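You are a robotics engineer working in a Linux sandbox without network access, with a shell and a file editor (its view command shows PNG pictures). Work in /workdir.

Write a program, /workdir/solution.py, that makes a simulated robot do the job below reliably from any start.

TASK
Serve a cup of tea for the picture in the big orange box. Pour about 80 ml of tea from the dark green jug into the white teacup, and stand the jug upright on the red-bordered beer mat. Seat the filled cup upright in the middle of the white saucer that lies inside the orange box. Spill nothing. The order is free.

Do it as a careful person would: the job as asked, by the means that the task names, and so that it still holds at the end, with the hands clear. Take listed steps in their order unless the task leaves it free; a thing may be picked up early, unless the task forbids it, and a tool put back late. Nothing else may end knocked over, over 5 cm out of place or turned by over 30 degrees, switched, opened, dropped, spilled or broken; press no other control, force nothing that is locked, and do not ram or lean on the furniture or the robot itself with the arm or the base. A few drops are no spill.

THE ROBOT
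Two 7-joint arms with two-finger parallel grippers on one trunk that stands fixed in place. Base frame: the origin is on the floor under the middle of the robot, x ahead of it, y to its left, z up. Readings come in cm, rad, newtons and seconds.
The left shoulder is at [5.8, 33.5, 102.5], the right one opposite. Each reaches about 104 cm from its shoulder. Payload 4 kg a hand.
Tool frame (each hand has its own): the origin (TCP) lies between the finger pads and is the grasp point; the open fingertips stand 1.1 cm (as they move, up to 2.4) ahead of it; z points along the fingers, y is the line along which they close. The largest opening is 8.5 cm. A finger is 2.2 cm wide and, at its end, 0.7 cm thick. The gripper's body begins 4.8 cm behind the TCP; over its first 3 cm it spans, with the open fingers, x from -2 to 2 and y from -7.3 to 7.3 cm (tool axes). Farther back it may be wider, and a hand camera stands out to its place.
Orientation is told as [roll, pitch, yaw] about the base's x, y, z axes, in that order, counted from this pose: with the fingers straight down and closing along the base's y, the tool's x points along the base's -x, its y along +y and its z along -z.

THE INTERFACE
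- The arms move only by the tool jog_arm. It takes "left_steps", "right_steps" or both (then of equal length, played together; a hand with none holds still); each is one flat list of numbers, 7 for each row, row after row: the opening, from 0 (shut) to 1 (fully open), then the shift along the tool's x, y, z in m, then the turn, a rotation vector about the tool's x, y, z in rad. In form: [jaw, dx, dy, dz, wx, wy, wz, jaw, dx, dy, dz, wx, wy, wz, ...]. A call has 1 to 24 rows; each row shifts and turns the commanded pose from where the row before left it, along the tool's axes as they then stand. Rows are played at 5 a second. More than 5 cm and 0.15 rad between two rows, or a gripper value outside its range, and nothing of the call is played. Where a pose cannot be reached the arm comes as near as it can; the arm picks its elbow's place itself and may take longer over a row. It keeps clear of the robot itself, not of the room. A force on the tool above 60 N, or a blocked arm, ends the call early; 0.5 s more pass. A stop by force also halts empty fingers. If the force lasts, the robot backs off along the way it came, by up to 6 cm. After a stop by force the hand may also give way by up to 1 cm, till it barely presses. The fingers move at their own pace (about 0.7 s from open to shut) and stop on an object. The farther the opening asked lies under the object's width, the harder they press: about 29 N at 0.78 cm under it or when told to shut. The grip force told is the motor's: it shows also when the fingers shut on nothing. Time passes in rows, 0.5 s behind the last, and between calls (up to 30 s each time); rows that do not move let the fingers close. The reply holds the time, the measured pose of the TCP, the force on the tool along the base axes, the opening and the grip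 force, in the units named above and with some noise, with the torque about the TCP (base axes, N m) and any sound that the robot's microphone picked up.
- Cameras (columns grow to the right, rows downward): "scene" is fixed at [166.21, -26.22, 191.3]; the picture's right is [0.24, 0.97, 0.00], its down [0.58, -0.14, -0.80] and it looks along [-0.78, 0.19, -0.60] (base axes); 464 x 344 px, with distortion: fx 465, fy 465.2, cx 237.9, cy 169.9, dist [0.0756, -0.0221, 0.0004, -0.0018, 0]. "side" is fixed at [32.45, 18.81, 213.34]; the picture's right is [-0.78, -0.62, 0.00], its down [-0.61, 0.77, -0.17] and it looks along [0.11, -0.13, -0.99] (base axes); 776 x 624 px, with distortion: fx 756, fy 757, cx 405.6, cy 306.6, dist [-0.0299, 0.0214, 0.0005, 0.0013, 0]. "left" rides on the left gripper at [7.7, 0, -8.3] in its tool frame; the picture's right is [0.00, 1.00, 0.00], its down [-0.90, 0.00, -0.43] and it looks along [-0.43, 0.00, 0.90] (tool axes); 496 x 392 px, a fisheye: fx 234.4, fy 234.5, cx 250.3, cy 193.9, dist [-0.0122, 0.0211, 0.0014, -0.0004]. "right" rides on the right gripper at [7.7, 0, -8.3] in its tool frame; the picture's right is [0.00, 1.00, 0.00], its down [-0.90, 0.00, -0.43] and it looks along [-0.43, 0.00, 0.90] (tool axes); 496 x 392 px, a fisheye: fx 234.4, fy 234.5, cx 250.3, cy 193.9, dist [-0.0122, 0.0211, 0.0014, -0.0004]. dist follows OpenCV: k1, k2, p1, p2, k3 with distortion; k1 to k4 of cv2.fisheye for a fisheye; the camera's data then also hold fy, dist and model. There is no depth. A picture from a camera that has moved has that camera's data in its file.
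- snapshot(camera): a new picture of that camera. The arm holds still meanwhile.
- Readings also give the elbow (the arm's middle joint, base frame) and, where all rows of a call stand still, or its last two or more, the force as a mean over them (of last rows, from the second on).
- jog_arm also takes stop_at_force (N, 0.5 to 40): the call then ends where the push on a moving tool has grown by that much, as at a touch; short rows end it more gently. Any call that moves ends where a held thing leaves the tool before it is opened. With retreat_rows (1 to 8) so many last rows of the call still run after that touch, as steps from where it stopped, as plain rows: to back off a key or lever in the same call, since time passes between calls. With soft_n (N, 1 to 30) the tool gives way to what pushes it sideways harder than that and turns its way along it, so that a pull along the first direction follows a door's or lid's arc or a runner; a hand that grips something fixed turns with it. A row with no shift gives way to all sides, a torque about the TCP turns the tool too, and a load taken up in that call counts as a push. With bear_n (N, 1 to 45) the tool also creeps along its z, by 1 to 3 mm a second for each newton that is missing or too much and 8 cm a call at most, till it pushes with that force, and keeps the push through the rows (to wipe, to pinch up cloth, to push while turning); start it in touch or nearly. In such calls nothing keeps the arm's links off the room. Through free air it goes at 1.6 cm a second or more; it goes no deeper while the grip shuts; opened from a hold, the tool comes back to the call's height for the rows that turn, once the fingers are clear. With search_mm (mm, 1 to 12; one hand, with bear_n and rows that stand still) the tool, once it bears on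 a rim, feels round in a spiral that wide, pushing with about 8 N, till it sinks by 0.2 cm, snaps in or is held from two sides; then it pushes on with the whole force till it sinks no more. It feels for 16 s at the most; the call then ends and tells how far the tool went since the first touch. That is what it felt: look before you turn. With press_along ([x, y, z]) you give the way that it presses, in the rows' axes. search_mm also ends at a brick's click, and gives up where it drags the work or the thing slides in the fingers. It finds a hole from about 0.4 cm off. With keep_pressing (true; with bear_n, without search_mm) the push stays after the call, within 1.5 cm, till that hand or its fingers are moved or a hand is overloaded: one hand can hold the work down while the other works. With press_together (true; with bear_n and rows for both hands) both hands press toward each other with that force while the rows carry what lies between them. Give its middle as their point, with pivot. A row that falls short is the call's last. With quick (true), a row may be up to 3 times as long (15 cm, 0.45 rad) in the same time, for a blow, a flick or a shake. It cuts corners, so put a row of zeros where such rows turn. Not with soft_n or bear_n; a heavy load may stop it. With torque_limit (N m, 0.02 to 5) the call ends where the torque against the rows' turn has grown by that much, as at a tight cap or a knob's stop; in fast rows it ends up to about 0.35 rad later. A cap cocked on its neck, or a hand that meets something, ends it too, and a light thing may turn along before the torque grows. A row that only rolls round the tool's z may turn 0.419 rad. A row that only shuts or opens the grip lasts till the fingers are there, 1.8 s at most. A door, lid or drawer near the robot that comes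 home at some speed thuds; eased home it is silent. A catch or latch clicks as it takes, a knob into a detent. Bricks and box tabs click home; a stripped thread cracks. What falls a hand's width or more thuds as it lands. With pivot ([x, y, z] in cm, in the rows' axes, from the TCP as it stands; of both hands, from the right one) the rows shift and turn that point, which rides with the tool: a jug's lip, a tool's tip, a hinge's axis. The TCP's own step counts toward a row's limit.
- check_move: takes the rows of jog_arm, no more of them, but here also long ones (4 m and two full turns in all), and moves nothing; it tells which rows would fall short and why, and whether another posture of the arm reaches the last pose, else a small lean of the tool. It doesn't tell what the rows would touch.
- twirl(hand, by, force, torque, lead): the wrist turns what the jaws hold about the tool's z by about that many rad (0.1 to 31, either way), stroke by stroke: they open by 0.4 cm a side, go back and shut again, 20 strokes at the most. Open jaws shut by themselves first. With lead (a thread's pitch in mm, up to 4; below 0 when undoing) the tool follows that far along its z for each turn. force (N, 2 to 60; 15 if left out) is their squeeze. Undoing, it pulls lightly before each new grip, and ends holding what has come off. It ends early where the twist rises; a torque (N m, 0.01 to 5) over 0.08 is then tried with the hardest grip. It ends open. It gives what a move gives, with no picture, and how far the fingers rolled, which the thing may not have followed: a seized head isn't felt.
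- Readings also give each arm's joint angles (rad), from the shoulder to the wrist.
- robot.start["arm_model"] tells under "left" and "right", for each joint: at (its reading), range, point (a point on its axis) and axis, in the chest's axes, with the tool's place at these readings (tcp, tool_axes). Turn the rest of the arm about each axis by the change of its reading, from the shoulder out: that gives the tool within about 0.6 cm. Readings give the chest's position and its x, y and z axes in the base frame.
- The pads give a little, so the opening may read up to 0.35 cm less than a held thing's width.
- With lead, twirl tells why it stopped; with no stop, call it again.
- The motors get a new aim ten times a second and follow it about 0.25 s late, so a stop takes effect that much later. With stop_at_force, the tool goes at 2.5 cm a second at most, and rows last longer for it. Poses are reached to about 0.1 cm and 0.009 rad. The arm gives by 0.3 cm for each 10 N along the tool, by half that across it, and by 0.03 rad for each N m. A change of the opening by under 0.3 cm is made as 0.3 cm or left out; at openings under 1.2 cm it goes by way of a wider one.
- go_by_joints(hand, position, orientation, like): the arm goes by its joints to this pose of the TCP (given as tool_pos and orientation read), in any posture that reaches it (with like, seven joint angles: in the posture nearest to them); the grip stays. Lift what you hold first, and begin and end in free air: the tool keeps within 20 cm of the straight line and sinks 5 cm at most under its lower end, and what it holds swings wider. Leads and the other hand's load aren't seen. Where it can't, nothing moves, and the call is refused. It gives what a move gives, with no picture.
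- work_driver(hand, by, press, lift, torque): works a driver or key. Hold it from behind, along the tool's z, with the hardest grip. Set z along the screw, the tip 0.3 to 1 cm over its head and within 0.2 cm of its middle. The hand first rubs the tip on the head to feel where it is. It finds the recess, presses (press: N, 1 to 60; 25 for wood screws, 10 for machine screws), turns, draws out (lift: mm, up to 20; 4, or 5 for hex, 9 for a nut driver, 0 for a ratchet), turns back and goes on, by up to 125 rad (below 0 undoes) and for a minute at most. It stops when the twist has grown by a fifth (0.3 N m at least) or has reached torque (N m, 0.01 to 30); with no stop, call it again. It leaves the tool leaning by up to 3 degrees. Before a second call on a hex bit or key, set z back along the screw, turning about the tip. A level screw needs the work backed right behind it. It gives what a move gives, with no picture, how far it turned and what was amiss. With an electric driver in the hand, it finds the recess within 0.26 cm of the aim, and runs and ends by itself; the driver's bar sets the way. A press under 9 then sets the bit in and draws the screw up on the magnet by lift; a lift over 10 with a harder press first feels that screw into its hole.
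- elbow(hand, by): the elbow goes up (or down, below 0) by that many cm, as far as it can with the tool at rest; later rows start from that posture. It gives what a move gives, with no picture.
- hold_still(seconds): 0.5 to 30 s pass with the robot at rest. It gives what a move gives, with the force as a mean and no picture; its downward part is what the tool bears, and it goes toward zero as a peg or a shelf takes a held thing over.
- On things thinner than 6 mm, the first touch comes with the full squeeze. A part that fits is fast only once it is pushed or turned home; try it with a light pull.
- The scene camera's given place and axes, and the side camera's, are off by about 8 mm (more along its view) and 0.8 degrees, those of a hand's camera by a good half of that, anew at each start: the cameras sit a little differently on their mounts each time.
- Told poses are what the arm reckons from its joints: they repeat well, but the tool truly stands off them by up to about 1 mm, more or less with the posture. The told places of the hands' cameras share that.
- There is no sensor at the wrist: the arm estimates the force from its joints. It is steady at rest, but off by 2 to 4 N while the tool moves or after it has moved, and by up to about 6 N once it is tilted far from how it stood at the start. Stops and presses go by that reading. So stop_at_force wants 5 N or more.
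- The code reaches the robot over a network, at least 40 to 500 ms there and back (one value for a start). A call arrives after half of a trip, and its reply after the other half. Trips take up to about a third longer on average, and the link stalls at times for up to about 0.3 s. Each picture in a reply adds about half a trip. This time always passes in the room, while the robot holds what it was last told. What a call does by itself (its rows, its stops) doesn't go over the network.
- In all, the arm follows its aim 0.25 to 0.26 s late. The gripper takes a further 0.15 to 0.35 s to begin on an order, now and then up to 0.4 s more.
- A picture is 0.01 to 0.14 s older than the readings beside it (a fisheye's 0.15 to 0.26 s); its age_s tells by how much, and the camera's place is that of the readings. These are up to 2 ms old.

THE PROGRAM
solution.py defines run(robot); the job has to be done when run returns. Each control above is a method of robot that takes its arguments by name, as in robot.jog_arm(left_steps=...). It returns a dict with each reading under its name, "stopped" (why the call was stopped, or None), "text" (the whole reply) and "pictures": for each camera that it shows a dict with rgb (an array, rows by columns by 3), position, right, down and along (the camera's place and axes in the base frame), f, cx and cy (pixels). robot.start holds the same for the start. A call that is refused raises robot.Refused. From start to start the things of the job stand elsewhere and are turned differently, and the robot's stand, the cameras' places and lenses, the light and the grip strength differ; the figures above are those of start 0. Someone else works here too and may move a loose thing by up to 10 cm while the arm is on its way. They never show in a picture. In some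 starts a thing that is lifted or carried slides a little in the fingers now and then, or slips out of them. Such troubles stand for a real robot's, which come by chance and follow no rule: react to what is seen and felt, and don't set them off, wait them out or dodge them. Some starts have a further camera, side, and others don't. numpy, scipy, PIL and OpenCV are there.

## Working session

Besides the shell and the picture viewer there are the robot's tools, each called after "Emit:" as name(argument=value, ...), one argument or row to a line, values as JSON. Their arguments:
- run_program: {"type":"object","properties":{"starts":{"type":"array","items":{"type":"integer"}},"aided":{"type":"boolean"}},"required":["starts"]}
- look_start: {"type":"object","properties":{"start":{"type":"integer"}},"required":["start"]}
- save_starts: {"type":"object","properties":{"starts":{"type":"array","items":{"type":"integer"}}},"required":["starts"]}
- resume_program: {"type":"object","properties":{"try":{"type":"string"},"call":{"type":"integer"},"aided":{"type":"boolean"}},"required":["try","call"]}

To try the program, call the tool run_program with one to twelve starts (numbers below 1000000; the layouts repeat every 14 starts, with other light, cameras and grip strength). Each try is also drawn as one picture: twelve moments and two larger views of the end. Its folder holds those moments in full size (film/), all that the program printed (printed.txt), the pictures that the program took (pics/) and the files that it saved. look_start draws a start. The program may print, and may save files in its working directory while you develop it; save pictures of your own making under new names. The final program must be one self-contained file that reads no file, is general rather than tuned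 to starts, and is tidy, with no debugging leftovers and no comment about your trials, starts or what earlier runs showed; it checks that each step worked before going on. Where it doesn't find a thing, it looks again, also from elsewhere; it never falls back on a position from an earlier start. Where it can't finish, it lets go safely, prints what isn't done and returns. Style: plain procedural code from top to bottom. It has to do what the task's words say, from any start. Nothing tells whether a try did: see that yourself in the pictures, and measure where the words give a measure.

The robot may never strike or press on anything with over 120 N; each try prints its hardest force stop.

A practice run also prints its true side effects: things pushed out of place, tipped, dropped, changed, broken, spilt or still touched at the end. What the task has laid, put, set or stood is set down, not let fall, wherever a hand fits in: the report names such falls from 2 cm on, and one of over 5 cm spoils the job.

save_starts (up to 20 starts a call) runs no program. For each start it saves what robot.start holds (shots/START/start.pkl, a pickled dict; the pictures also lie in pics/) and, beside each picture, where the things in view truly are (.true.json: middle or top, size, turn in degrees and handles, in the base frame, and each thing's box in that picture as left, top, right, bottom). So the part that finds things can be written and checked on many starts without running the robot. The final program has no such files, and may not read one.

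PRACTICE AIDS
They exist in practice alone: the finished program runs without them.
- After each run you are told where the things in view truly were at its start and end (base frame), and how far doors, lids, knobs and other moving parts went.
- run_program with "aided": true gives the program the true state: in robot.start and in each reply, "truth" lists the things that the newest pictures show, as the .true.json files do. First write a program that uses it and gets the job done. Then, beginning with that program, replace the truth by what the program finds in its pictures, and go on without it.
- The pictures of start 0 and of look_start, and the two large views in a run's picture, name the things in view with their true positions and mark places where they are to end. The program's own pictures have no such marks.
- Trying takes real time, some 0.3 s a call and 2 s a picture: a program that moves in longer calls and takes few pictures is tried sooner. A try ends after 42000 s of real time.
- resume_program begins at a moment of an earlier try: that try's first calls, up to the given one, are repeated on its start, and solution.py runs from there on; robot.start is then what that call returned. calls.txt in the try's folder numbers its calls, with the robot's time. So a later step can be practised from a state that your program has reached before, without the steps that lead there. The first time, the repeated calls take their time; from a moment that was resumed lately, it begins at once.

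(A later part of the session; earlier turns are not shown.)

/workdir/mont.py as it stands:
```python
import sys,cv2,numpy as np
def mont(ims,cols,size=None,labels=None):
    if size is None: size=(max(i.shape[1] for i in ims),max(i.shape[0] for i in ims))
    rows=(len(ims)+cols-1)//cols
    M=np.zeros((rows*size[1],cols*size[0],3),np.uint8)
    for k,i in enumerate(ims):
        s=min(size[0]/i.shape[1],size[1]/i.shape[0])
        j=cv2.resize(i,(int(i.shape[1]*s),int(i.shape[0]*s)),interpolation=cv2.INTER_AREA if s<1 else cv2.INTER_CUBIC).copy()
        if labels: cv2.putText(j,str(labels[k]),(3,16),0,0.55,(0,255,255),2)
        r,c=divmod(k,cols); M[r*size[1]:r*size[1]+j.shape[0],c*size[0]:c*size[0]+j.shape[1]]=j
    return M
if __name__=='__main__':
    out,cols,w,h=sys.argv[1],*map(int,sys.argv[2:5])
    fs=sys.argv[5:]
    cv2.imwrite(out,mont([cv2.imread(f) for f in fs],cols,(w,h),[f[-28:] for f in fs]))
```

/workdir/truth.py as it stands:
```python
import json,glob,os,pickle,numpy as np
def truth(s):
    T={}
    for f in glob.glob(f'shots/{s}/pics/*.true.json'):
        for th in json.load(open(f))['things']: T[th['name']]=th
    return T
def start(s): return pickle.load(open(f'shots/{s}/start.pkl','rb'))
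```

```bash
cd /workdir && cat src/e_see.py src/f_find.py
```

```text
# ---------------------------------------------------------------- seeing
# A model of a thing is a list of cues. A cue is a line of points on the thing, with two offsets
# across that line as the camera sees it; the colour at the first offset should exceed that at the
# second in a given sense. Colours are logarithms, so exposure and colour cast drop out.

LIGHTER, REDDER = np.array([0.33, 0.34, 0.33]), np.array([1.0, -2.0, 1.0])
GREENER, WHITER, ORANGER = np.array([-1.0, 1.0, 0.0]), np.array([-1.0, 0.3, 0.7]), np.array([1.0, 0.0, -0.4])


def read_view(picture):
    eye = shift(*picture["position"])
    eye[:3, :3] = Rotation.from_matrix(np.transpose([picture[axis] for axis in ("right", "down", "along")])).as_matrix()
    colour = np.log(cv2.GaussianBlur(picture["rgb"].astype(np.float32), (0, 0), 0.7) + 10)
    lens = [picture["f"], picture.get("fy", picture["f"]), picture["cx"], picture["cy"]]
    return {"eye": eye, "colour": colour, "lens": np.float32(lens), "bend": np.float32(picture.get("dist", [0] * 5)),
            "fisheye": picture.get("model") == "fisheye", "depth": np.full(colour.shape[:2], 1000, np.float32)}


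def project(view, points):
    """Pixels of points that are given in the camera's frame."""
    x, y, z = np.moveaxis(points.astype(np.float32), -1, 0)
    k = view["bend"]
    if view["fisheye"]:
        radius = np.hypot(x, y) + 1e-6
        angle = np.arctan2(radius, z)
        square = angle * angle
        scale = angle * (1 + square * (k[0] + square * (k[1] + square * (k[2] + square * k[3])))) / radius
        u, v, outside = x * scale, y * scale, angle > 1.04
    else:
        x, y = x / np.maximum(z, 1), y / np.maximum(z, 1)
        square = x * x + y * y
        scale = 1 + square * (k[0] + square * (k[1] + square * k[4]))
        u = x * scale + 2 * k[2] * x * y + k[3] * (square + 2 * x * x)
        v = y * scale + 2 * k[3] * x * y + k[2] * (square + 2 * y * y)
        outside = square > 1.2
    fx, fy, cx, cy = view["lens"]
    return np.where(outside, np.float32(-9), u * fx + cx), v * fy + cy


def hide(view, balls):
    """The view with what lies behind these balls marked as hidden."""
    fx, fy, cx, cy = view["lens"]
    rows, columns = view["depth"].shape
    u, v = np.meshgrid((np.arange(1.5, columns, 4) - cx) / fx, (np.arange(1.5, rows, 4) - cy) / fy)
    radius = np.hypot(u, v) + 1e-6
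    angle = radius if view["fisheye"] else np.arctan(radius)
    rays = np.stack([np.sin(angle) * u / radius, np.sin(angle) * v / radius, np.cos(angle)], -1)
    centres = apply(np.linalg.inv(view["eye"]), balls[:, :3])
    along, distance = rays @ centres.T, np.linalg.norm(centres, axis=1)
    met = (along > 0) & (distance ** 2 - along ** 2 < balls[:, 3] ** 2) & (distance > balls[:, 3])
    depth = np.where(met, distance, 1000).min(-1).astype(np.float32)
    return dict(view, depth=cv2.resize(depth, (columns, rows), interpolation=cv2.INTER_NEAREST))


def colour_at(view, points):
    """Colours at rows of points in the camera's frame; nan where they are hidden or out of the picture."""
    u, v = project(view, points)
    colour = cv2.remap(view["colour"], u, v, cv2.INTER_LINEAR, borderValue=[np.nan] * 3)
    colour[cv2.remap(view["depth"], u, v, cv2.INTER_NEAREST) ** 2 < (points * points).sum(-1)] = np.nan
    return colour


def ring(radius, z, count=36, start=0.0, end=2 * np.pi):
    angle = start + (end - start) * (np.arange(count) + 0.5) / count
    return (np.c_[radius * np.cos(angle), radius * np.sin(angle), np.full(count, z)],
            np.c_[-np.sin(angle), np.cos(angle), np.zeros(count)])


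def line(corners, step):
    points, tangents = [], []
    for a, b in itertools.pairwise(np.array(corners, float)):
        count = int(np.ceil(np.linalg.norm(b - a) / step))
        points += [a + (b - a) * (k + 0.5) / count for k in range(count)]
        tangents += [(b - a) / np.linalg.norm(b - a)] * count
    return np.array(points), np.array(tangents)


def agreement(view, cues, poses):
    """How well each cue is borne out (-1 to 1) at each pose, and how much of it is in sight."""
    poses = (np.linalg.inv(view["eye"]) @ poses).astype(np.float32)
    scores, seen = [], []
    for (points, tangents), first, second, sense, clear in cues:
        points = apply(poses, np.float32(points))
        across = np.cross(np.float32(tangents) @ np.swapaxes(poses[:, :3, :3], 1, 2), -points)
        across /= np.sqrt((across * across).sum(-1, keepdims=True)) + 1e-6
        here, there = colour_at(view, points + first * across), colour_at(view, points + second * across)
        step = np.abs(here - there) @ np.float32(LIGHTER) if sense is None else (here - there) @ np.float32(sense)
        visible = np.isfinite(step)
        step = np.where(visible, step / (np.abs(step) + clear), 0)
        seen.append(visible.mean(1))
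        scores.append(step.mean(1) / np.maximum(seen[-1], 0.5))
    return np.transpose(scores), np.transpose(seen)


def settle(rate, pose, spread, count=240):
    """The pose near this one that rates best, by sampling ever closer round the best samples."""
    middle, scatter = np.zeros(6), np.diag(np.square(spread))
    for _ in range(7):
        trials = CHANCE.multivariate_normal(middle, scatter, count, method="eigh")
        best = trials[np.argsort(-rate(pose @ small_motion(trials)))[:count // 10]]
        middle, scatter = best.mean(0), 1.3 * np.cov(best.T) + 0.08 * scatter
    return pose @ small_motion(middle)


def finger_cues(slack):
    """The outline of the open hand as its camera sees it, dark on the room; in the tool's frame."""
    pad = [(1.1, 4.96, 0.3), (1.1, 4.96, 1.05), (1.1, 4.26, 1.05), (-1.1, 4.26, 1.05), (-1.1, 4.26, -2.4)]
    knuckle = [(1.95, 2.85, -4.65), (1.95, 2.05, -5.6)]
    palm = [(0.2, 2.38, -4.9), (0.95, 1.56, -4.9), (1.4, 1.42, -4.9), (1.38, 0.75, -4.9), (1.0, 0, -4.9)]
    return [(line((np.array(corners) * [1, side, 1])[::side], 0.2), slack * size, -slack * size, LIGHTER, 0.4)
            for corners, size in ((pad[:4], 1.0), (pad[3:], 1.0), (knuckle, 0.6), (palm, 0.6)) for side in (1, -1)]


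def camera_error(views):
    """How the hand seems displaced in its camera's pictures; the views are in the tool's frame."""
    usual, pose = np.array([0.5, 0.5, 0.5, 0.008, 0.008, 0.008]), np.eye(4)
    for slack, spread, count in ((0.25, usual * [1.2, 1.2, 1.2, 0, 0, 1], 800), (0.07, usual * [0.2, 0.2, 0.2, 0.5, 0.5, 1], 300)):
        def rate(poses):
            score = np.mean([agreement(view, finger_cues(slack), poses)[0] for view in views], (0, 2))
            return score - 0.004 * np.square(np.c_[poses[:, :3, 3], rotation_vector(poses)] / usual).sum(1)
        pose = settle(rate, pose, spread, count)
    return pose
# ---------------------------------------------------------------- finding

# Half of the jug's rim, from the handle to the lip.
JUG_RIM = np.array([(3.06, 0), (2.83, 1.18), (2.16, 2.17), (1.18, 2.85), (0, 3.09), (-1.0, 2.9), (-2.0, 2.3),
                    (-3.0, 1.37), (-3.55, 0.65), (-3.8, 0.15)])
JUG_OUTLINE = np.r_[JUG_RIM, JUG_RIM[::-1] * [1, -1]] @ [[1, 0, -0.065], [0, 1, 0]] + [0, 0, 8.35]
HANDLES = {"jug": [(3.5, 0, 7.85), (4.8, 0, 8.0), (5.7, 0, 7.4), (6.15, 0, 6.3), (5.9, 0, 4.3)],
           "cup": [(4.4, 0, 5.0), (5.6, 0, 5.3), (6.6, 0, 4.7), (6.95, 0, 3.6), (6.4, 0, 2.4)]}
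SURE = {"jug": 0.32, "cup": 0.28, "mat": 0.42, "saucer": 0.42}


def body_cues(name, slack):
    """What tells where the thing stands; slack is how far off (cm) it may be tried."""
    count = 24 if slack > 0.25 else 60
    if name == "cup":
        rim = ring(3.9, 6.05, count)
        return [(rim, 0, -0.2 - 2 * slack, REDDER, 0.4), (rim, 0, 0.2 + 2 * slack, REDDER, 0.4)]
    if name == "jug":
        rim = ring(2.87, 8.5, count)
        return [(rim, 0.15 - slack, 0.15 + slack, GREENER - 0.5 * LIGHTER, 0.3), (rim, -0.3, 1.5, GREENER, 0.3),
                (rim, -2.0, 1.5, -LIGHTER, 0.4)]
    if name == "saucer":
        rim = ring(7.2, 2.25, count)
        return [(rim, -0.1 - slack, -0.1 + slack, None, 0.15), (rim, -0.9, 0.9, WHITER, 0.2)]
    square = np.array([(1, -1, 0), (1, 1, 0), (-1, 1, 0), (-1, -1, 0), (1, -1, 0)])
    border, edge = (line(square * half + [0, 0, MAT_HEIGHT], 8 * half / count) for half in (3.8, 4.65))
    return [(border, 0, -0.3 - 2 * slack, REDDER - LIGHTER, 0.2), (edge, -slack - 0.1, slack + 0.1, WHITER + LIGHTER, 0.4)]


def turn_cues(name, slack):
    """What tells how a jug or cup is turned."""
    handle = line(HANDLES[name], 0.3)
    sense = GREENER - 0.5 * LIGHTER if name == "jug" else WHITER + 0.5 * LIGHTER
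    cues = [(handle, 0, side * (0.45 + 2 * slack), sense, 0.3) for side in (1, -1)]
    if name == "jug":
        spout = line(JUG_OUTLINE[6:-6], 0.3)
        cues.append((spout, -slack, slack, sense, 0.3))
    return cues


def peaks(poses, scores, count, gap):
    """The best poses, no two of them nearer than gap."""
    found = []
    for _ in range(count):
        found.append(poses[np.argmax(scores)])
        scores = np.where(apart(poses, found[-1]) < gap, -9, scores)
    return found


def rated(view, cues, poses):
    return np.concatenate([agreement(view, cues, poses[k:k + 4000])[0].mean(1) for k in range(0, len(poses), 4000)])


def find(view, name, places):
    """The thing's likeliest pose near these poses, how sure that is, and how sure its turn is."""
    if name == "mat":
        places = np.concatenate([places @ spin(2, yaw) for yaw in np.arange(6) * np.pi / 12])
    results = []
    for pose in peaks(places, rated(view, body_cues(name, 0.35), places), 4, 2.5):
        fine = np.clip(np.linalg.norm(pose[:3, 3] - view["eye"][:3, 3]) / 250, 0.08, 0.24)
        turn = 0.1 * (name == "mat")
        for slack, spread in ((0.24, [0.5, 0.5, 0, 0, 0, turn]), (fine, [0.1, 0.1, 0, 0, 0, turn / 3])):
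            cues = body_cues(name, slack)
            pose = settle(lambda poses: rated(view, cues, poses), pose, spread, 100)
        scores, seen = agreement(view, cues, pose[None])
        results.append(((scores.mean() + scores.min()) / 2 * (0.7 + 0.3 * seen.min()), pose, fine))
    score, pose, fine = max(results, key=lambda result: result[0])
    if name not in HANDLES:
        return pose, score, 1.0
    turned = pose @ spin(2, np.radians(np.arange(0, 360, 1.5)))
    scores = rated(view, turn_cues(name, fine), turned)
    return turned[scores.argmax()], score, scores.max()


def box_edges(step):
    """Each edge of the box: a point on it, the normals of the two faces that meet there, and its line."""
    corners = np.array([(x, side * half, z) for x, half in ((0, BOX_HALF), (BOX_DEPTH, BOX_BACK_HALF))
                        for side in (-1, 1) for z in (BOX_UNDERSIDE, BOX_TOP)])
    faces = [(0, 1, 3, 2), (4, 6, 7, 5), (0, 4, 5, 1), (2, 3, 7, 6), (0, 2, 6, 4), (1, 5, 7, 3)]
    normals = {}
    for face in faces:
        for a, b in itertools.pairwise(face + face[:1]):
            normals[a, b] = np.cross(corners[face[1]] - corners[face[0]], corners[face[2]] - corners[face[1]])
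    return [(corners[a], normals[a, b], normals[b, a], line(corners[[a, b]], step)) for a, b in normals if a < b]


def box_score(views, poses, slack, step):
    """How well the views show the box at these poses: it is a lighter orange than what lies round its outline."""
    total = np.zeros(len(poses))
    for view in views:
        eye = (np.linalg.inv(poses) @ view["eye"])[:, :3, 3]
        for centre, first, second, edge in box_edges(step):
            outline = 1.0 * ((eye - centre) @ first > 0) - ((eye - centre) @ second > 0)
            rows = np.flatnonzero(outline)
            if len(rows):
                score, seen = agreement(view, [(edge, -slack, slack, ORANGER, 0.4)], poses[rows])
                total[rows] += outline[rows] * score[:, 0] * np.maximum(seen[:, 0], 0.5)
    return total


def places_round(pose, xs, ys, z, step=0.6):
    x, y = np.meshgrid(np.arange(*xs, step), np.arange(*ys, step))
    return pose @ shift(x.ravel(), y.ravel(), z - pose[2, 3])


def find_box(views):
    """The box's pose and how sure it is. Its outline is matched; a saucer inside tells its opening from its side."""
    floor = places_round(np.eye(4), (0, 120), (-120, 120), COUNTER_Z + BOX_FLOOR, 1.0)
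    saucer = sum(cv2.dilate(rated(view, body_cues("saucer", 0.45), floor).reshape(240, 120), np.ones((13, 13))).clip(0.25)
                 - 0.25 for view in views)

    def rate(poses, slack, step):
        x, y = (poses @ shift(BOX_DEPTH / 4))[:, :2, 3].astype(int).T
        return box_score(views, poses, slack, step) + 3 * saucer[(y + 120).clip(0, 239), x.clip(0, 119)]

    x, y, yaw = np.meshgrid(np.arange(10, 111, 4.0), np.arange(-100, 101, 4.0), np.radians(np.arange(-84, 85, 6.0)))
    poses = upright(x.ravel(), y.ravel(), COUNTER_Z, yaw.ravel()) @ shift(-BOX_DEPTH / 2)
    poses = poses[np.linalg.inv(poses)[:, 0, 3] < -15]
    found = [settle(lambda trials: rate(trials, 2.0, 5.0), pose, [2, 2, 0, 0, 0, 0.05], 80)
             for pose in peaks(poses, rate(poses, 3.0, 7.0), 12, 4.0)]
    found = np.array([fit_box(views, pose, 1.2) for pose in found])
    scores = rate(found, 1.2, 3.0)
    return found[scores.argmax()], scores.max()


def fit_box(views, pose, slack):
    return settle(lambda trials: box_score(views, trials, slack, 4.0), pose, [1, 1, 0, 0, 0, 0.02], 80)


def fit_rim(view, name, pose):
    """The pose near this one, at any height, that best fits the rim of a jug or cup close by; and how well."""
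    for slack, spread, count in ((0.3, 0.6, 400), (0.07, 0.15, 200)):
        cues = body_cues(name, slack) if name == "cup" else [(line(JUG_OUTLINE[1:-1], 0.25), -slack, slack, GREENER, 0.3)]
        pose = settle(lambda poses: rated(view, cues, poses), pose, [spread, spread, spread, 0, 0, 0], count)
    return pose, rated(view, cues, pose[None])[0]


def tea_in_cup(view, cup, least):
    """The tea (ml, no less than least) by where it darkens the cup's far wall, and how plain that is."""
    cup, _ = fit_rim(view, "cup", cup)
    x, y = (np.linalg.inv(cup) @ view["eye"])[:2, 3]
    wall = ring(3.6, 0.0, 40, np.arctan2(-y, -x) - 1.1, np.arctan2(-y, -x) + 1.1)
    amounts = np.arange(least, 190.0)
    scores = rated(view, [(wall, 0.1, -0.1, LIGHTER, 0.3)], cup @ shift(z=EMPTY_LEVEL + amounts / ML_PER_CM))
    return amounts[scores.argmax()], scores.max()
```

```bash
cd /workdir && cat src/g_look.py src/h_job.py
```

```text
# ---------------------------------------------------------------- looking

THINGS = ("jug", "cup", "mat", "saucer")
# Where to look, in the box's frame: beside the box, and inside it.
COUNTER_SPOTS = np.array([(18, 56, 0), (30, 48, 0), (10, 70, 0), (32, 70, 0), (6, 44, 0), (18, -56, 0), (18, 56, 0)])
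BOX_SPOTS = np.array([(11, 0, 0), (14, 6, 0), (14, -6, 0), (22, 0, 0)]) + [0, 0, BOX_FLOOR]


def body_balls(world):
    """Balls that cover the whole robot."""
    return np.concatenate([rest_of_robot(world, hand) for hand in HANDS])


def locate_box(robot, world):
    """Find the box in all cameras' pictures; if it isn't plain, draw the hands back and look again."""
    pictures = robot.start["pictures"]
    for _ in range(4):
        world["box_views"] += [hide(read_view(picture), body_balls(world)) for picture in pictures.values()]
        box, score = find_box(world["box_views"])
        if score > 2.5 * len(world["box_views"]) / len(pictures):
            world["box"] = box
            return
        for hand in HANDS:
            glide(robot, world, hand, [shift(-4, 0, 5) @ world["tool"][hand] @ spin(1, 0.2)])
        pictures = {camera: robot.snapshot(camera=camera)["pictures"][camera] for camera in pictures}
    raise Trouble("the orange box is not to be found")


def hand_view(robot, world, hand):
    """A new view from the hand's camera. Its true seat is measured on the open hand, in the plainest views of that."""
    view, seat = read_view(robot.snapshot(camera=hand)["pictures"][hand]), world["seat"][hand]
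    if not world["held"]:
        views = world["finger_views"][hand] + [dict(view, eye=seat)]
        error = camera_error(views)
        world["finger_views"][hand] = sorted(views, key=lambda each: rated(each, finger_cues(0.07), error[None])[0])[-4:]
        world["true_seat"][hand] = np.linalg.inv(error) @ seat
    return dict(view, eye=view["eye"] @ np.linalg.inv(seat) @ world["true_seat"][hand])


def in_sight(world, view, places, reach):
    """Which of these places the view shows from above, within reach and not behind the box."""
    eye, points = view["eye"][:3, 3], places[:, :3, 3] + [0, 0, 2]
    distance = np.linalg.norm(eye - points, axis=1)
    return (distance < reach) & (eye[2] - points[:, 2] > 0.42 * distance) & (line_of_sight(world, eye, points) > 0.8)


def search_areas(world, name):
    """Where the thing may stand, and how sure a find there must be: where it stood, round there, and if lost, anywhere."""
    if name in world:
        for half, sure in ((1.3, 0.8 * SURE[name]), (13, SURE[name])):
            yield places_round(shift(*world[name][:3, 3]), (-half, half), (-half, half), world[name][2, 3]), sure
    if name in world["lost"] and name != "saucer":
        yield places_round(world["box"], (-4, 52), (-96, 96), COUNTER_Z), SURE[name]
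    if name in world["lost"] and name in ("cup", "saucer"):
        yield places_round(world["box"], (3, 36), (-20, 20), COUNTER_Z + BOX_FLOOR + SAUCER_WELL * (name == "cup")), SURE[name]


def note_things(world, view):
    """Bring the things' poses up to date from a view; one that should be plain to see and isn't counts as lost."""
    held = world["held"] and world["held"]["thing"]
    balls = np.r_[body_balls(world), placed(BALLS[held], held_pose(world))] if held else body_balls(world)
    view = hide(view, balls)
    for name in THINGS:
        if name == "mat":
            standing = [placed(BALLS[tall], world[tall]) for tall in set(BALLS) - world["lost"] - {held}]
            view = hide(view, np.concatenate([balls] + standing))
        if name == held:
            continue
        for places, sure in search_areas(world, name):
            places = places[in_sight(world, view, places, 62)]
            pose, score, turn_score = find(view, name, places) if len(places) else (None, 0, 0)
            if score > sure:
                note_pose(world, name, pose, turn_score, np.linalg.norm(pose[:3, 3] - view["eye"][:3, 3]))
                break
        else:
            if name in world and in_sight(world, view, world[name][None], 42)[0]:
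                if agreement(view, body_cues(name, 0.35), world[name][None])[1].min() > 0.9:
                    world["lost"].add(name)


def note_pose(world, name, pose, turn_score, distance):
    """Take a sighting over, unless an earlier one from nearer by tells the same better."""
    if name in world and apart(pose, world[name]) < 0.6 + distance / 25:
        if name not in world["lost"] and distance > world["seen_from"][name] + 8:
            return
        if turn_score < 0.3:
            pose = upright(*pose[:3, 3], yaw_of(world[name]))
    world[name], world["seen_from"][name] = pose, distance
    world["lost"].discard(name)


def look(robot, world, hand):
    view = hand_view(robot, world, hand)
    if world["held"]:
        check_grip(world, view)
    note_things(world, view)
    return view


def held_pose(world):
    return world["tool"][world["held"]["hand"]] @ np.linalg.inv(world["held"]["grasp"])


def check_grip(world, view):
    """The jug tapers, so the opening tells when it slides. The cup's slide is seen, and allowed for."""
    held = world["held"]
    pose, score = fit_rim(view, held["thing"], held_pose(world))
    offset = (np.linalg.inv(held_pose(world)) @ pose)[:3, 3]
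    narrowed = abs(world["width"][held["hand"]] - held["width"])
    if held["thing"] == "jug":
        if narrowed > 0.1 or np.linalg.norm(offset[:2]) > 1.2:
            raise Trouble("the jug has slid in the fingers")
    elif narrowed > 0.6 or score < 0.25:
        raise Trouble("the cup is not where it was in the fingers")
    elif np.linalg.norm(offset - held.setdefault("offset", offset)) > 0.35:
        held["grasp"] = shift(*held["offset"] - offset) @ held["grasp"]
        held["slid"] += np.linalg.norm(offset - held["offset"])


def look_at(robot, world, target):
    """Bring a hand's camera to where it sees the target well, each time from another side, and look."""
    inside = target[2] > COUNTER_Z + 3
    leans, distance = ((52, 40, 64), 22) if inside else ((12, 27, 42), 32)
    options = []
    for hand in HANDS:
        joints, scores = plan_vantage(left_to(world, hand), hand, target, leans, distance)
        options += [(score + CHANCE.uniform(0, 1) + (hand == world["hand"]), hand, posture)
                    for posture, score in zip(joints, scores)]
    if options:
        _, hand, posture = max(options, key=lambda option: option[0])
        take_turn(robot, world, hand)
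        travel(robot, world, hand, posture)
        world["box_views"] = world["box_views"][-7:] + [hide(look(robot, world, hand), body_balls(world))]
        world["box"] = fit_box(world["box_views"], world["box"], 0.8)


def take_turn(robot, world, hand):
    """Get the other arm out of this one's way."""
    world["hand"] = hand
    park(robot, world, other(hand))


def survey(robot, world):
    """Look for whatever is lost: where it was last seen, then from place to place."""
    for name in THINGS:
        targets = list(apply(world["box"], BOX_SPOTS if name == "saucer" else COUNTER_SPOTS))
        for target in [world[name][:3, 3]] + targets if name in world else targets:
            if name in world["lost"]:
                look_at(robot, world, target)
    if world["lost"]:
        raise Trouble("not to be found: " + ", ".join(sorted(world["lost"])))
# ---------------------------------------------------------------- handling

GRIP_WIDTHS = {"jug": (6.25, 7.0), "cup": (7.5, 8.35)}


def pick(robot, world, job):
    """Take the job's thing, with a look at it on the way in, and lift it a little."""
    hand, name, grasp = job["hand"], job["thing"], job["plan"]["grasp"]
    planned = world[name]
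    travel(robot, world, hand, job["plan"]["first"])
    for short in (4.5, 0.0):
        look(robot, world, hand)
        if name in world["lost"] or apart(world[name], planned) > 1.5 or abs(yaw_of(np.linalg.inv(planned) @ world[name])) > 0.25:
            raise Trouble(f"the {name} does not stand as it did")
        tool = world[name] @ grasp
        if short:
            glide(robot, world, hand, [tool @ shift(z=-STAND_OFF)])
        glide(robot, world, hand, [tool @ shift(z=-short)], step=0.5, stop_at_force=9)
    set_jaw(robot, world, hand, SHUT)
    world["held"] = {"hand": hand, "thing": name, "grasp": grasp, "width": world["width"][hand], "slid": 0.0,
                     "trail": [world["joints"][hand]]}
    if not GRIP_WIDTHS[name][0] < world["width"][hand] < GRIP_WIDTHS[name][1]:
        raise Trouble(f"the fingers did not shut on the {name}'s body")
    look(robot, world, hand)
    glide(robot, world, hand, [shift(z=CARRY_HEIGHT) @ world["tool"][hand]], step=0.5)
    world["held"]["trail"] = [world["joints"][hand]]


def can_stand(world, pose):
    """Whether a thing that is held at this pose can be set straight down on the counter."""
    x, y, z = (np.linalg.inv(world["box"]) @ pose)[:3, 3]
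    return x > 0 and BOX_HALF + 4 < abs(y) < 76 and z < 6


def legs_of(world, job):
    """The way from here up to the pour or the setting down, in short legs: rows of tool poses, then any postures."""
    plan, here = job["plan"], station_of(held_pose(world))
    way = plan["way"][:-3 if job["use"] == "pour" else -2 if "path" in plan else -1].copy()
    way[0] = [*here[:3], way[0, 3] + wrap(here[3] - way[0, 3]), 0.0]
    tools = pose_at(spread(way[None], 1.2, 0.05)[0]) @ world["held"]["grasp"]
    return np.array_split(tools, np.ceil(len(tools) / 8)) + list(plan.get("path", [])[1:])


def layout(world, job):
    """What a job's plan rests on: where the other things stand, and how far the held one has slid."""
    slid = world["held"]["slid"] if world["held"] else 0.0
    return np.array([world[name] for name in THINGS if name != job["thing"]] + [shift(2 * slid)])


def carry(robot, world, job):
    """Carry the held thing on, with a look after each leg; plan anew when something has moved."""
    hand, held = job["hand"], world["held"]
    needed = {job["onto"], "cup" if job["use"] == "pour" else None}
    legs = legs_of(world, job)
    for _ in range(80):
        look(robot, world, hand)
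        if held["slid"] > 0.8 and can_stand(world, held_pose(world)):
            raise Trouble(f"the {job['thing']} has slid in the fingers")
        if world["lost"] & needed:
            raise Trouble("no longer in sight: " + ", ".join(sorted(world["lost"])))
        moved = apart(layout(world, job), job["layout"]).max()
        if moved > 0.8:
            plan = choose(plan_job(dict(world, margin=-0.7), hand, job, plan_from_hand(world, hand, job["thing"], held["grasp"])))
            if plan:
                job.update(plan=plan, layout=layout(world, job))
                legs = legs_of(world, job)
            elif moved > 1.6:
                raise Trouble(f"no way on with the {job['thing']}")
        if not legs:
            return
        leg = legs.pop(0)
        if leg.ndim == 1:
            swing(robot, world, hand, leg)
        else:
            glide(robot, world, hand, leg, step=2.0, turn=0.1)
        held["trail"].append(world["joints"][hand])
    raise Trouble(f"the way with the {job['thing']} does not end")


def tip_jug(robot, world, tip, pace):
    """Tip the held jug about its lip over the cup, at that pace (rad a row)."""
    held, now = world["held"], tilt_of(held_pose(world))
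    tips = np.linspace(now, tip, int(abs(tip - now) / pace) + 2)[1:]
    glide(robot, world, held["hand"], pose_at(pour_station(*held["pouring"], tips)) @ held["grasp"], step=2.0, turn=0.1)


def pour(robot, world, hand):
    """Tip the jug in small steps, watching the tea rise in the cup, then right it and measure."""
    cup, tip = world["cup"], max(world["tipped"] - 0.1, np.radians(25))
    world["held"]["pouring"] = cup, yaw_of(held_pose(world))
    tip_jug(robot, world, 0.0, 0.035)
    tip_jug(robot, world, tip, 0.035)
    while True:
        view = look(robot, world, hand)
        if "cup" in world["lost"] or apart(world["cup"], cup) > 1.0:
            raise Trouble("the cup has shifted during the pour")
        note_tea(world, view)
        if world["ml"] > WANTED_ML - 3 or tip >= POUR_TIP[-1]:
            break
        step = np.clip(0.8 * (WANTED_ML - world["ml"]) / ML_PER_RAD, 0.02, 0.085)
        world["tipped"] = tip = min(max(tip, world["tipped"]) + step, POUR_TIP[-1])
        tip_jug(robot, world, tip, 0.014)
        world["ml"] += ML_PER_RAD * step * (world["ml"] > 0)
        robot.hold_still(seconds=2.0)
    tip_jug(robot, world, 0.0, 0.04)
    robot.hold_still(seconds=1.0)
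    note_tea(world, look(robot, world, hand))


def note_tea(world, view):
    """Take the level over where it is plain. The bend at the cup's bottom looks like a level under 20 ml."""
    ml, plain = tea_in_cup(view, world["cup"], max(world["ml"] - 30, 10))
    if plain > 0.36 and ml > 20:
        world["ml"] = ml


def set_down(robot, world, z):
    """Lower the held thing till it stands on something at about that height, and open the fingers."""
    hand, held = world["held"]["hand"], world["held"]
    if world["width"][hand] > 4:
        lowest = shift(z=z - 0.8 - held_pose(world)[2, 3]) @ world["tool"][hand]
        for _ in range(2):
            play(robot, world, hand, between(world["tool"][hand], lowest, 0.12), stop_at_force=6)
            if held_pose(world)[2, 3] < z + 0.3:
                break
    world[held["thing"]] = upright(*held_pose(world)[:2, 3], z, yaw_of(held_pose(world)))
    world["seen_from"][held["thing"]], world["held"] = np.inf, None
    set_jaw(robot, world, hand, OPEN)


def put(robot, world, job):
    """Stand the held thing on its goal, draw the hand back and see how it stands."""
    hand, goal = job["hand"], goal_of(world, job)
    over = upright(*goal[:2], held_pose(world)[2, 3], yaw_of(held_pose(world)))
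    glide(robot, world, hand, [over @ world["held"]["grasp"], upright(*goal + [0, 0, 1.2], yaw_of(over)) @ world["held"]["grasp"]],
          step=0.5)
    set_down(robot, world, goal[2])
    glide(robot, world, hand, backing_off(world["tool"][hand][None])[0, [3, -1]], step=1.0)
    world["lost"].add(job["thing"])
    look(robot, world, hand)


def do_job(robot, world, job):
    job["layout"] = layout(world, job)
    take_turn(robot, world, job["hand"])
    pick(robot, world, job)
    carry(robot, world, job)
    if job["use"] == "pour":
        while wants_tea(world):
            pour(robot, world, job["hand"])
        job.update(use="move", plan=dict(job["plan"], way=job["plan"]["way"][-4:]))
        carry(robot, world, job)
    put(robot, world, job)


def let_go(robot, world):
    """Stand whatever is still held where it is safe, and lift the open hand clear of the things."""
    hand, held = world["hand"], world["held"]
    if held:
        if "pouring" in held and tilt_of(held_pose(world)) > 0.05 and world["width"][hand] > 4:
            tip_jug(robot, world, 0.0, 0.06)
        while world["width"][hand] > 4 and held["trail"] and not can_stand(world, held_pose(world)):
            swing(robot, world, hand, held["trail"].pop())
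        in_box = abs((np.linalg.inv(world["box"]) @ held_pose(world))[1, 3]) < BOX_HALF
        set_down(robot, world, COUNTER_Z + (BOX_FLOOR + SAUCER_WELL) * in_box)
        world["lost"].add(held["thing"])
    rise = COUNTER_Z + CLEAR_HEIGHT + 2 - world["tool"][hand][2, 3]
    if held or rise > 1:
        glide(robot, world, hand, [shift(z=max(rise, 7.0 * bool(held))) @ world["tool"][hand]], step=0.8)


# ---------------------------------------------------------------- the whole job

def begin(robot):
    """All that is known about the robot and the room, as it is at the start."""
    world = {"arms": {hand: read_arm(robot.start, hand) for hand in HANDS}, "joints": {}, "tool": {}, "width": {},
             "jaw": dict.fromkeys(HANDS, OPEN), "hand": HANDS[0], "held": None, "ml": 0.0, "tipped": 0.0,
             "lost": set(THINGS), "seen_from": {}, "box_views": [], "seat": {}, "true_seat": {}, "finger_views": {}}
    take_in(world, robot.start)
    for hand in HANDS:
        view = read_view(robot.start["pictures"][hand])
        world["seat"][hand] = np.linalg.inv(world["tool"][hand]) @ view["eye"]
        world["finger_views"][hand] = [dict(view, eye=world["seat"][hand])]
    return world


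def work(robot, world):
    """Do job after job till a last look at the jug shows that nothing is left to do."""
    looked_back = False
    for _ in range(20):
        try:
            let_go(robot, world)
            if "box" not in world:
                locate_box(robot, world)
            survey(robot, world)
            if next_goal(world):
                job = next_job(world)
                print(f"The {job['hand']} hand is to {job['use']} the {job['thing']}.")
                do_job(robot, world, job)
            elif looked_back:
                return
            else:
                looked_back = True
                world["lost"].add("jug")
        except (Trouble, robot.Refused) as trouble:
            print("Trouble:", trouble)


def left_undone(world):
    def stands_on(name, base, within):
        return not world["lost"] & {name, base} and apart(world[name], world[base]) < within

    checks = {f"the cup holds about {world['ml']:.0f} ml of tea": abs(world["ml"] - WANTED_ML) < 12,
              "the jug does not stand on the beer mat": stands_on("jug", "mat", ON_MAT),
              "the cup does not sit in the middle of the saucer": stands_on("cup", "saucer", ON_SAUCER)}
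    return [fault for fault, good in checks.items() if not good]


def run(robot):
    world = begin(robot)
    work(robot, world)
    try:
        let_go(robot, world)
        if "box" in world:
            park(robot, world, world["hand"])
    except (Trouble, robot.Refused) as trouble:
        print("Trouble:", trouble)
    faults = left_undone(world)
    print("Not done: " + "; ".join(faults) if faults else f"Done, with about {world['ml']:.0f} ml of tea in the cup.")
```

```bash
cd /workdir && cat devrun.py dv.py tl.py fake.py; ls runs | tail -30; cat ed.py
```

```text
import pickle,sys,time,traceback,builtins
np.set_printoptions(precision=2,suppress=True,linewidth=200)
LOG=[];TRUE={};WORLD=[None];T0=time.time()
def true_things(T):
    w={}
    for n,k,o in (('water jug','jug',1.65),('teacup','cup',1.7),('beer mat','mat',0),('saucer','saucer',0)):
        if n not in T: continue
        t=T[n];a=np.radians(t['yaw']);w[k]=upright(t['centre'][0]-o*np.cos(a),t['centre'][1]-o*np.sin(a),t['foot_top_z'][0],a)
    return w
def state(w):
    if w is None: return {}
    return {k:(dict(v) if isinstance(v,dict) else set(v) if isinstance(v,set) else v) for k,v in w.items() if k not in ('arms','box_views','finger_views')}
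class Spy:
    def __init__(s,robot): s.r=robot;s.start=robot.start;s.Refused=robot.Refused;s.note('start','',{},robot.start,{})
    def note(s,n,tag,k,r,w):
        LOG.append((n,tag,k,r,w))
        for t in r.get('truth') or []: TRUE[t['name']]=t
        extra=[l for l in r['text'].split('\n') if not l.startswith(('left_','right_','chest','time','left joints allow','right joints allow'))]
        if n in('jog_arm','go_by_joints') and (extra or r['stopped']) and not (r['stopped'] and 'set_down' in tag and 'force' in r['stopped']): print('   [%d %s]'%(len(LOG)-1,tag),'; '.join(x[:70] for x in extra))
    def __getattr__(s,n):
        def f(**k):
            fr=sys._getframe(1);tags=[]
            while fr and fr.f_code.co_name!='run': tags.append(fr.f_code.co_name);fr=fr.f_back
            tag='/'.join(t for t in tags[::-1] if t not in ('hand_view','look','play','glide','do_job','main_run','work'));w=state(WORLD[0])
            try: r=getattr(s.r,n)(**k)
            except s.Refused as e:
                print('   REFUSED [%d]'%len(LOG),tag,str(e)[:80],w['joints'][w['hand']],np.array(k.get('like',[])));raise
            s.note(n,tag,k,r,w);return r
        return f
main_run=run;_begin=begin
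def begin(robot): WORLD[0]=_begin(robot);return WORLD[0]
def run(robot):
    try: main_run(Spy(robot))
    except Exception: traceback.print_exc(file=sys.stdout)
    finally:
        LOG.append(('end','',{},{},state(WORLD[0])));[pickle.dump(LOG[k:k+100],open('log%02d.pkl'%(k//100),'wb')) for k in range(0,len(LOG),100)]
        print('calls',len(LOG),'pics',sum(l[0]=='snapshot' for l in LOG),'real %.0f'%(time.time()-T0))
# dev helpers for vision
import glob
for f in sorted(glob.glob('src/[a-y]_*.py')): exec(open(f).read())
exec(open('devlib.py').read())
from mont import mont
def getlog(run): return sum([pickle.load(open(f,'rb')) for f in sorted(glob.glob(f'runs/{run}/log*.pkl'))],[])
def tool_of(r,h):
    t=shift(*r[h+'_tool_pos']);t[:3,:3]=Rotation.from_euler('xyz',r[h+'_orientation']).as_matrix();return t@FINGERS_DOWN
def snaps(run):
    "(index,tag,camera,picture,last readings,truth dict)"
    L=getlog(run);T={};out=[];R={}
    for i,(n,t,k,r) in enumerate(L):
        if 'left_tool_pos' in r or 'right_tool_pos' in r: R={**R,**{a:b for a,b in r.items() if a!='pictures'}}
        T={**T,**{x['name']:x for x in r.get('truth') or []}}
        for c,p in (r.get('pictures') or {}).items(): out.append((i,t or n,c,p,R,T))
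    return out
def draw(pic,view,items,z=1,gamma=0.7):
    im=cv2.resize((((pic['rgb'][...,::-1]/255.)**gamma)*255).astype(np.uint8),None,fx=z,fy=z,interpolation=cv2.INTER_CUBIC)
    for cues,pose,col in items:
        for (P,_),*_ in cues:
            u,v=project(view,apply(np.linalg.inv(view['eye'])@pose,P))
            for a,b in zip(u,v): cv2.circle(im,(int(((a+.5)*z-.5)*8),int(((b+.5)*z-.5)*8)),6,col,-1,cv2.LINE_AA,3)
    return im
def calib(S,h):
    vs=[]
    for i,t,c,p,R,T in S:
        if c==h and R[h+'_width']>8.4 and not t.endswith((' at','open','near')):
            v=read_view(p);v['eye']=np.linalg.inv(tool_of(R,h))@v['eye'];vs.append(v)
    return camera_error(vs[-5:]),vs
def cview(x,E):
    i,t,c,p,R,T=x;v=read_view(p)
    if c in HANDS: v['eye']=tool_of(R,c)@np.linalg.inv(E[c])@np.linalg.inv(tool_of(R,c))@v['eye']
    return v
def rect(v,P,z,half,px=400,g=0.6):
    a=np.linspace(-half,half,px);X=np.stack(np.broadcast_arrays(a[None],-a[:,None],z),-1)
    col=np.exp(colour_at(v,apply(np.linalg.inv(v['eye'])@P,X)))-10
    im=np.ascontiguousarray((np.clip(np.nan_to_num(col)/255,0,1)**g*255).astype(np.uint8)[...,::-1])
    for x in range(-int(half),int(half)+1):
        for y in range(-int(half),int(half)+1):
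            cv2.circle(im,(round((x+half)/(2*half)*(px-1)),round((y+half)/(2*half)*(px-1))),2 if x*y==0 else 1,(255,255,0),-1)
    return im
def robot_balls(d,arms):
    B=[arms['left']['trunk']]
    for h in HANDS:
        _,pts,_=forward(arms[h],np.array(d[h+'_joint angles'])[None])
        B+=[np.c_[link_centres(pts)[0],ARM_BALLS[:,3]],np.c_[apply(tool_of(d,h),HAND_BALLS[:,:3]),HAND_BALLS[:,3]]]
    return np.concatenate(B)
def load(run):
    "snapshots: (index,tag,view corrected,picture,world before,world after,true things)"
    L=getlog(run);T={};out=[]
    for i,(n,tag,k,r,w) in enumerate(L[:-1]):
        T.update({x['name']:x for x in r.get('truth') or []})
        if n=='snapshot':
            c=k['camera'];p=r['pictures'][c];v=read_view(p);a=L[i+1][4]
            if c in HANDS: v['eye']=v['eye']@np.linalg.inv(a['seat'][c])@a['true_seat'][c]
            out.append((i,tag,v,p,w,a,true_things(T)))
    return out
def recal(run):
    "snapshots as load(), but with the camera seats fitted anew on all free views"
    L=getlog(run);w=L[-1][4];seat={}
    for h in HANDS:
        V=[dict(read_view(L[0][3]['pictures'][h]),eye=w['seat'][h])]+[dict(read_view(r['pictures'][h]),eye=w['seat'][h]) for n,tag,k,r,ww in L[:-1] if n=='snapshot' and k['camera']==h and not ww['held'] and ww['width'][h]>8.3 and not tag.startswith('pick')]
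        seat[h]=np.linalg.inv(camera_error(V[:8]))@w['seat'][h]
    T={};out=[]
    for i,(n,tag,k,r,ww) in enumerate(L[:-1]):
        T.update({x['name']:x for x in r.get('truth') or []})
        if n=='snapshot' and k['camera'] in HANDS:
            c=k['camera'];p=r['pictures'][c];v=read_view(p);v['tool']=v['eye']@np.linalg.inv(w['seat'][c]);v['eye']=v['tool']@seat[c];v['hand']=c
            out.append((i,tag,v,p,dict(ww,arms={h:read_arm(L[0][3],h) for h in HANDS}),L[i+1][4],true_things(T)))
    return out
exec(open('dv.py').read())
L=getlog(sys.argv[1]);a,b=(int(x) for x in (sys.argv[2:4] or (0,9999)));T={};t=0
for i,(n,tag,k,r,w) in enumerate(L[:-1]):
    T.update({x['name']:x for x in r.get('truth') or []});t=r.get('time_s',t)
    if not a<=i<b: continue
    o=''
    if n=='snapshot':
        W=true_things(T);v=L[i+1][4];held=(v.get('held') or {}).get('thing')
        for m in ('jug','cup','mat','saucer','box'):
            if m in v and m in W and m!=held: o+=' %s %.1f,%.1f,%d'%(m[0]+'?'*(m in v['lost']),*(v[m]-W[m])[:2,3],np.degrees(wrap(yaw_of(v[m])-yaw_of(W[m]))) if m in('jug','cup','box') else 0)
        o+=' ml %.0f tip %.0f'%(v['ml'],np.degrees(v['tipped']))
        if held: o+=' slid %.1f w %.2f'%(v['held']['slid'],v['width'][v['hand']])
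    if n=='snapshot' or r['stopped'] or len(sys.argv)>4: print(i,t,n[:4],tag,r['stopped'] or '',o)
# kinematic stand-in: fake.py PART NPARTS [noise]
exec(open('dv.py').read())
import builtins
class Fake:
    class Refused(Exception): pass
    def __init__(s,n):
        s.start=start(n);s.W=true_world(n);s.q=s.W['joints'];s.w={h:8.52 for h in HANDS};s.held=None;s.t=0;s.ml=0;s.low=9;s.rng=np.random.default_rng(n)
    def tool(s,h): return forward(s.W['arms'][h],s.q[h][None])[0][0]
    def step(s,h):
        if s.held:
            s.W[s.held[0]]=s.tool(h)@s.held[1]
            if s.held[0]=='jug': s.ml=max(s.ml,215*(tilt_of(s.W['jug'])-.93))
        r=arm_room(s.W,h,s.q[h][None])[0][0];f=sys._getframe(2);tag=[]
        while f.f_code.co_name!='run': tag.append(f.f_code.co_name);f=f.f_back
        if r<s.low: s.low=r;s.where=('/'.join(tag[::-1][1:]),h,s.q[h].round(2),round(s.t))
    def reply(s,stop=None):
        r={'stopped':stop}
        for h in HANDS:
            t,p,_=forward(s.W['arms'][h],s.q[h][None]);r.update({h+'_tool_pos':t[0,:3,3],h+'_orientation':Rotation.from_matrix((t[0]@FINGERS_DOWN)[:3,:3]).as_euler('xyz'),h+'_joint angles':s.q[h],h+'_width':s.w[h],h+'_elbow':p[0,3]})
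        return r
    def jog_arm(s,**k):
        h='left' if 'left_steps' in k else 'right';t=s.tool(h);s.t+=.7
        for row in np.reshape(k[h+'_steps'],(-1,7)):
            assert np.linalg.norm(row[1:4])<=.05 and np.linalg.norm(row[4:])<=.15,row
            t=t@small_motion(np.r_[row[1:4]*100,row[4:]]);s.t+=.2;a=s.W['arms'][h]
            for _ in range(2): s.q[h]=np.clip(s.q[h]+joint_step(a,s.q[h][None],t[None])[0],a['low'],a['high'])
            if row[0]<.5 and not s.held:
                n=min(BALLS,key=lambda n:apart(s.W[n],t));s.held=n,np.linalg.inv(s.tool(h))@s.W[n];s.w[h]=6.5 if n=='jug' else 7.95
            if row[0]>.5 and s.held: P=s.W[s.held[0]];s.W[s.held[0]]=upright(*P[:2,3],101.2 if P[2,3]>99 else 94.2 if apart(P,s.W['mat'])<5 else 94,yaw_of(P));s.held=None;s.w[h]=8.52
            s.step(h)
            if s.held and 'stop_at_force' in k and s.W[s.held[0]][2,3]<(101.2 if s.W[s.held[0]][2,3]>99 else 94.1): return s.reply('force')
        return s.reply()
    def go_by_joints(s,hand,position,orientation,like):
        a=s.q[hand];s.t+=1+np.abs(like-a).max()/.3
        for k in np.linspace(0,1,6): s.q[hand]=a+(like-a)*k;s.step(hand)
        return s.reply()
    def hold_still(s,seconds): s.t+=seconds
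N=float(sys.argv[3]) if len(sys.argv)>3 else .3
def look(robot,world,hand):
    robot.t+=1
    for n in THINGS:
        if n!=(world['held'] or {}).get('thing') and (n in world['lost'] or apart(robot.W[n],world['tool'][hand])<25):
            d=apart(robot.W[n],world['tool'][hand])+10;world[n]=shift(*robot.rng.normal(size=2)*N*min(d,40)/40)@robot.W[n];world['lost'].discard(n)
def locate_box(robot,world): world['box']=robot.W['box']@shift(*robot.rng.normal(size=2)*N)
hide=lambda *a:None;fit_box=lambda v,p,s:p
def tea_in_cup(v,c,l): return R.ml,.5
for n in (LAY[int(sys.argv[1])::int(sys.argv[2])] if len(sys.argv)<5 else map(int,sys.argv[4:])):
    R=Fake(n);out=[];print=lambda *a:out.append(' '.join(map(str,a)).replace('The ','').replace(' hand is to','').replace(' the',''));t0=time.time();run(R);print=builtins.print
    print(n,' | '.join(out),'t=%.0f cpu=%.0f low %.1f jug %.1f cup %.1f'%(R.t,time.time()-t0,R.low,apart(R.W['jug'],R.W['mat']),apart(R.W['cup'],R.W['saucer'])),R.where,flush=True)
003_start0
004_start0
005_start6
006_start0
007_start6
008_start6
009_start5
009_start6
010_start6
011_start7
011_start8
012_start7
013_start8
016_start4
016_start5
016_start7
017_start0
017_start1
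017_start10
017_start11
017_start13
017_start19
017_start26
017_start3
017_start4
017_start6
017_start8
017_start9
def sub(f,*pairs):
    s=open('src/'+f).read()
    for a,b in zip(pairs[::2],pairs[1::2]):
        if isinstance(a,tuple):
            i=s.index(a[0]);j=s.index(a[1],i) if a[1] else len(s);s=s[:i]+b+s[j:]
        else:
            assert s.count(a)==1,(f,a,s.count(a));s=s.replace(a,b)
    open('src/'+f,'w').write(s)
```

```bash
cd /workdir && for r in runs/017*; do echo "== $r: $(ls $r | tr '\n' ' ')"; done; for s in 1 3 13 10; do echo "=== $s"; cut -c1-200 runs/017_start$s/printed.txt | uniq -c | head -40; done; cat devlib.py
```

```text
== runs/017_start0: calls.txt film.png printed.txt solution.py 
== runs/017_start1: calls.txt film.png log.pkl printed.txt solution.py 
== runs/017_start10: calls.txt film.png printed.txt solution.py 
== runs/017_start11: calls.txt film.png log.pkl printed.txt solution.py 
== runs/017_start13: calls.txt film.png printed.txt solution.py 
== runs/017_start19: calls.txt film.png log.pkl printed.txt solution.py 
== runs/017_start26: calls.txt film.png log.pkl printed.txt solution.py 
== runs/017_start3: calls.txt film.png log.pkl printed.txt solution.py 
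== runs/017_start4: calls.txt film.png log.pkl printed.txt solution.py 
== runs/017_start6: calls.txt film.png log.pkl printed.txt solution.py 
== runs/017_start8: calls.txt film.png log.pkl printed.txt solution.py 
== runs/017_start9: calls.txt film.png log.pkl printed.txt solution.py 
=== 1
      1 The left hand is to pour the jug.
      1 Trouble: the jug has slid in the fingers
      1 The left hand is to pour the jug.
      1 Trouble: the jug has slid in the fingers
     18 Trouble: the arms find no way to handle the jug
      1 Not done: the cup holds about 0 ml of tea; the jug does not stand on the beer mat; the cup does not sit in the middle of the saucer
      1 calls 108 pics 23 real 730
=== 3
      1 The left hand is to pour the jug.
      1 Trouble: the jug has slid in the fingers
     19 Trouble: the arms find no way to handle the jug
      1 Not done: the jug does not stand on the beer mat; the cup does not sit in the middle of the saucer
      1 calls 96 pics 27 real 1281
=== 13
      1 The right hand is to pour the jug.
      1    [27 go_by_joints pick/travel/swing 68.2] None ['the right upper arm leant on something, up to 14 N']
      1 Trouble: the jug does not stand as it did
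      1 The left hand is to move the cup.
      1    [29 go_by_joints take_turn/park/travel/swing 85.9] None ['the right upper arm leant on something, up to 13 N']
      1 The right hand is to pour the jug.
      1 The right hand is to serve the cup.
      1 The right hand is to move the jug.
      1 Trouble: the right arm did not reach its posture: None
      1 The right hand is to move the jug.
      1 Trouble: the right arm did not reach its posture: None
      1 The right hand is to move the jug.
      1 Trouble: the jug does not stand as it did
      1 Trouble: the right arm did not reach its posture: None
      1 Done, with about 90 ml of tea in the cup.
      1 calls 222 pics 69 real 2010
=== 10
      1 The right hand is to move the cup.
      1 The left hand is to pour the jug.
      1 Trouble: no longer in sight: cup
      1 The left hand is to pour the jug.
      1 The right hand is to serve the cup.
      1 Trouble: no way on with the cup
      1 The left hand is to move the jug.
      1 Trouble: the jug does not stand as it did
      1 The left hand is to move the cup.
      1 The right hand is to serve the cup.
      1 Trouble: no longer in sight: saucer
      1 Trouble: the right arm did not reach its posture: None
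      1 The right hand is to serve the cup.
      1 Done, with about 84 ml of tea in the cup.
      1 calls 339 pics 93 real 2393
import time,pickle,sys
from truth import *
np.set_printoptions(precision=2,suppress=True,linewidth=200)
def true_things(T):
    w={}
    for n,k,o in (('water jug','jug',1.65),('teacup','cup',1.7),('beer mat','mat',0),('saucer','saucer',0)):
        if n not in T: continue
        t=T[n];a=np.radians(t['yaw']);w[k]=upright(t['centre'][0]-o*np.cos(a),t['centre'][1]-o*np.sin(a),t['foot_top_z'][0],a)
    if 'viewing box' in T:
        t=T['viewing box'];w['box']=upright(*t['centre'][:2],94,np.radians(t['yaw']+90))@shift(-22.5)
    elif 'saucer' in T:
        t=T['saucer'];w['box']=upright(*t['centre'][:2],94,np.radians(t['yaw']+90))@shift(-11.5)
    return w
def true_world(s):
    d=start(s);w=true_things(truth(s))
    w['arms']={h:read_arm(d,h) for h in HANDS};w['joints']={h:np.array(d[h+'_joint angles']) for h in HANDS}
    return w
LAY=[0,1,3,4,5,6,7,8,9,10,11,12,13]
```

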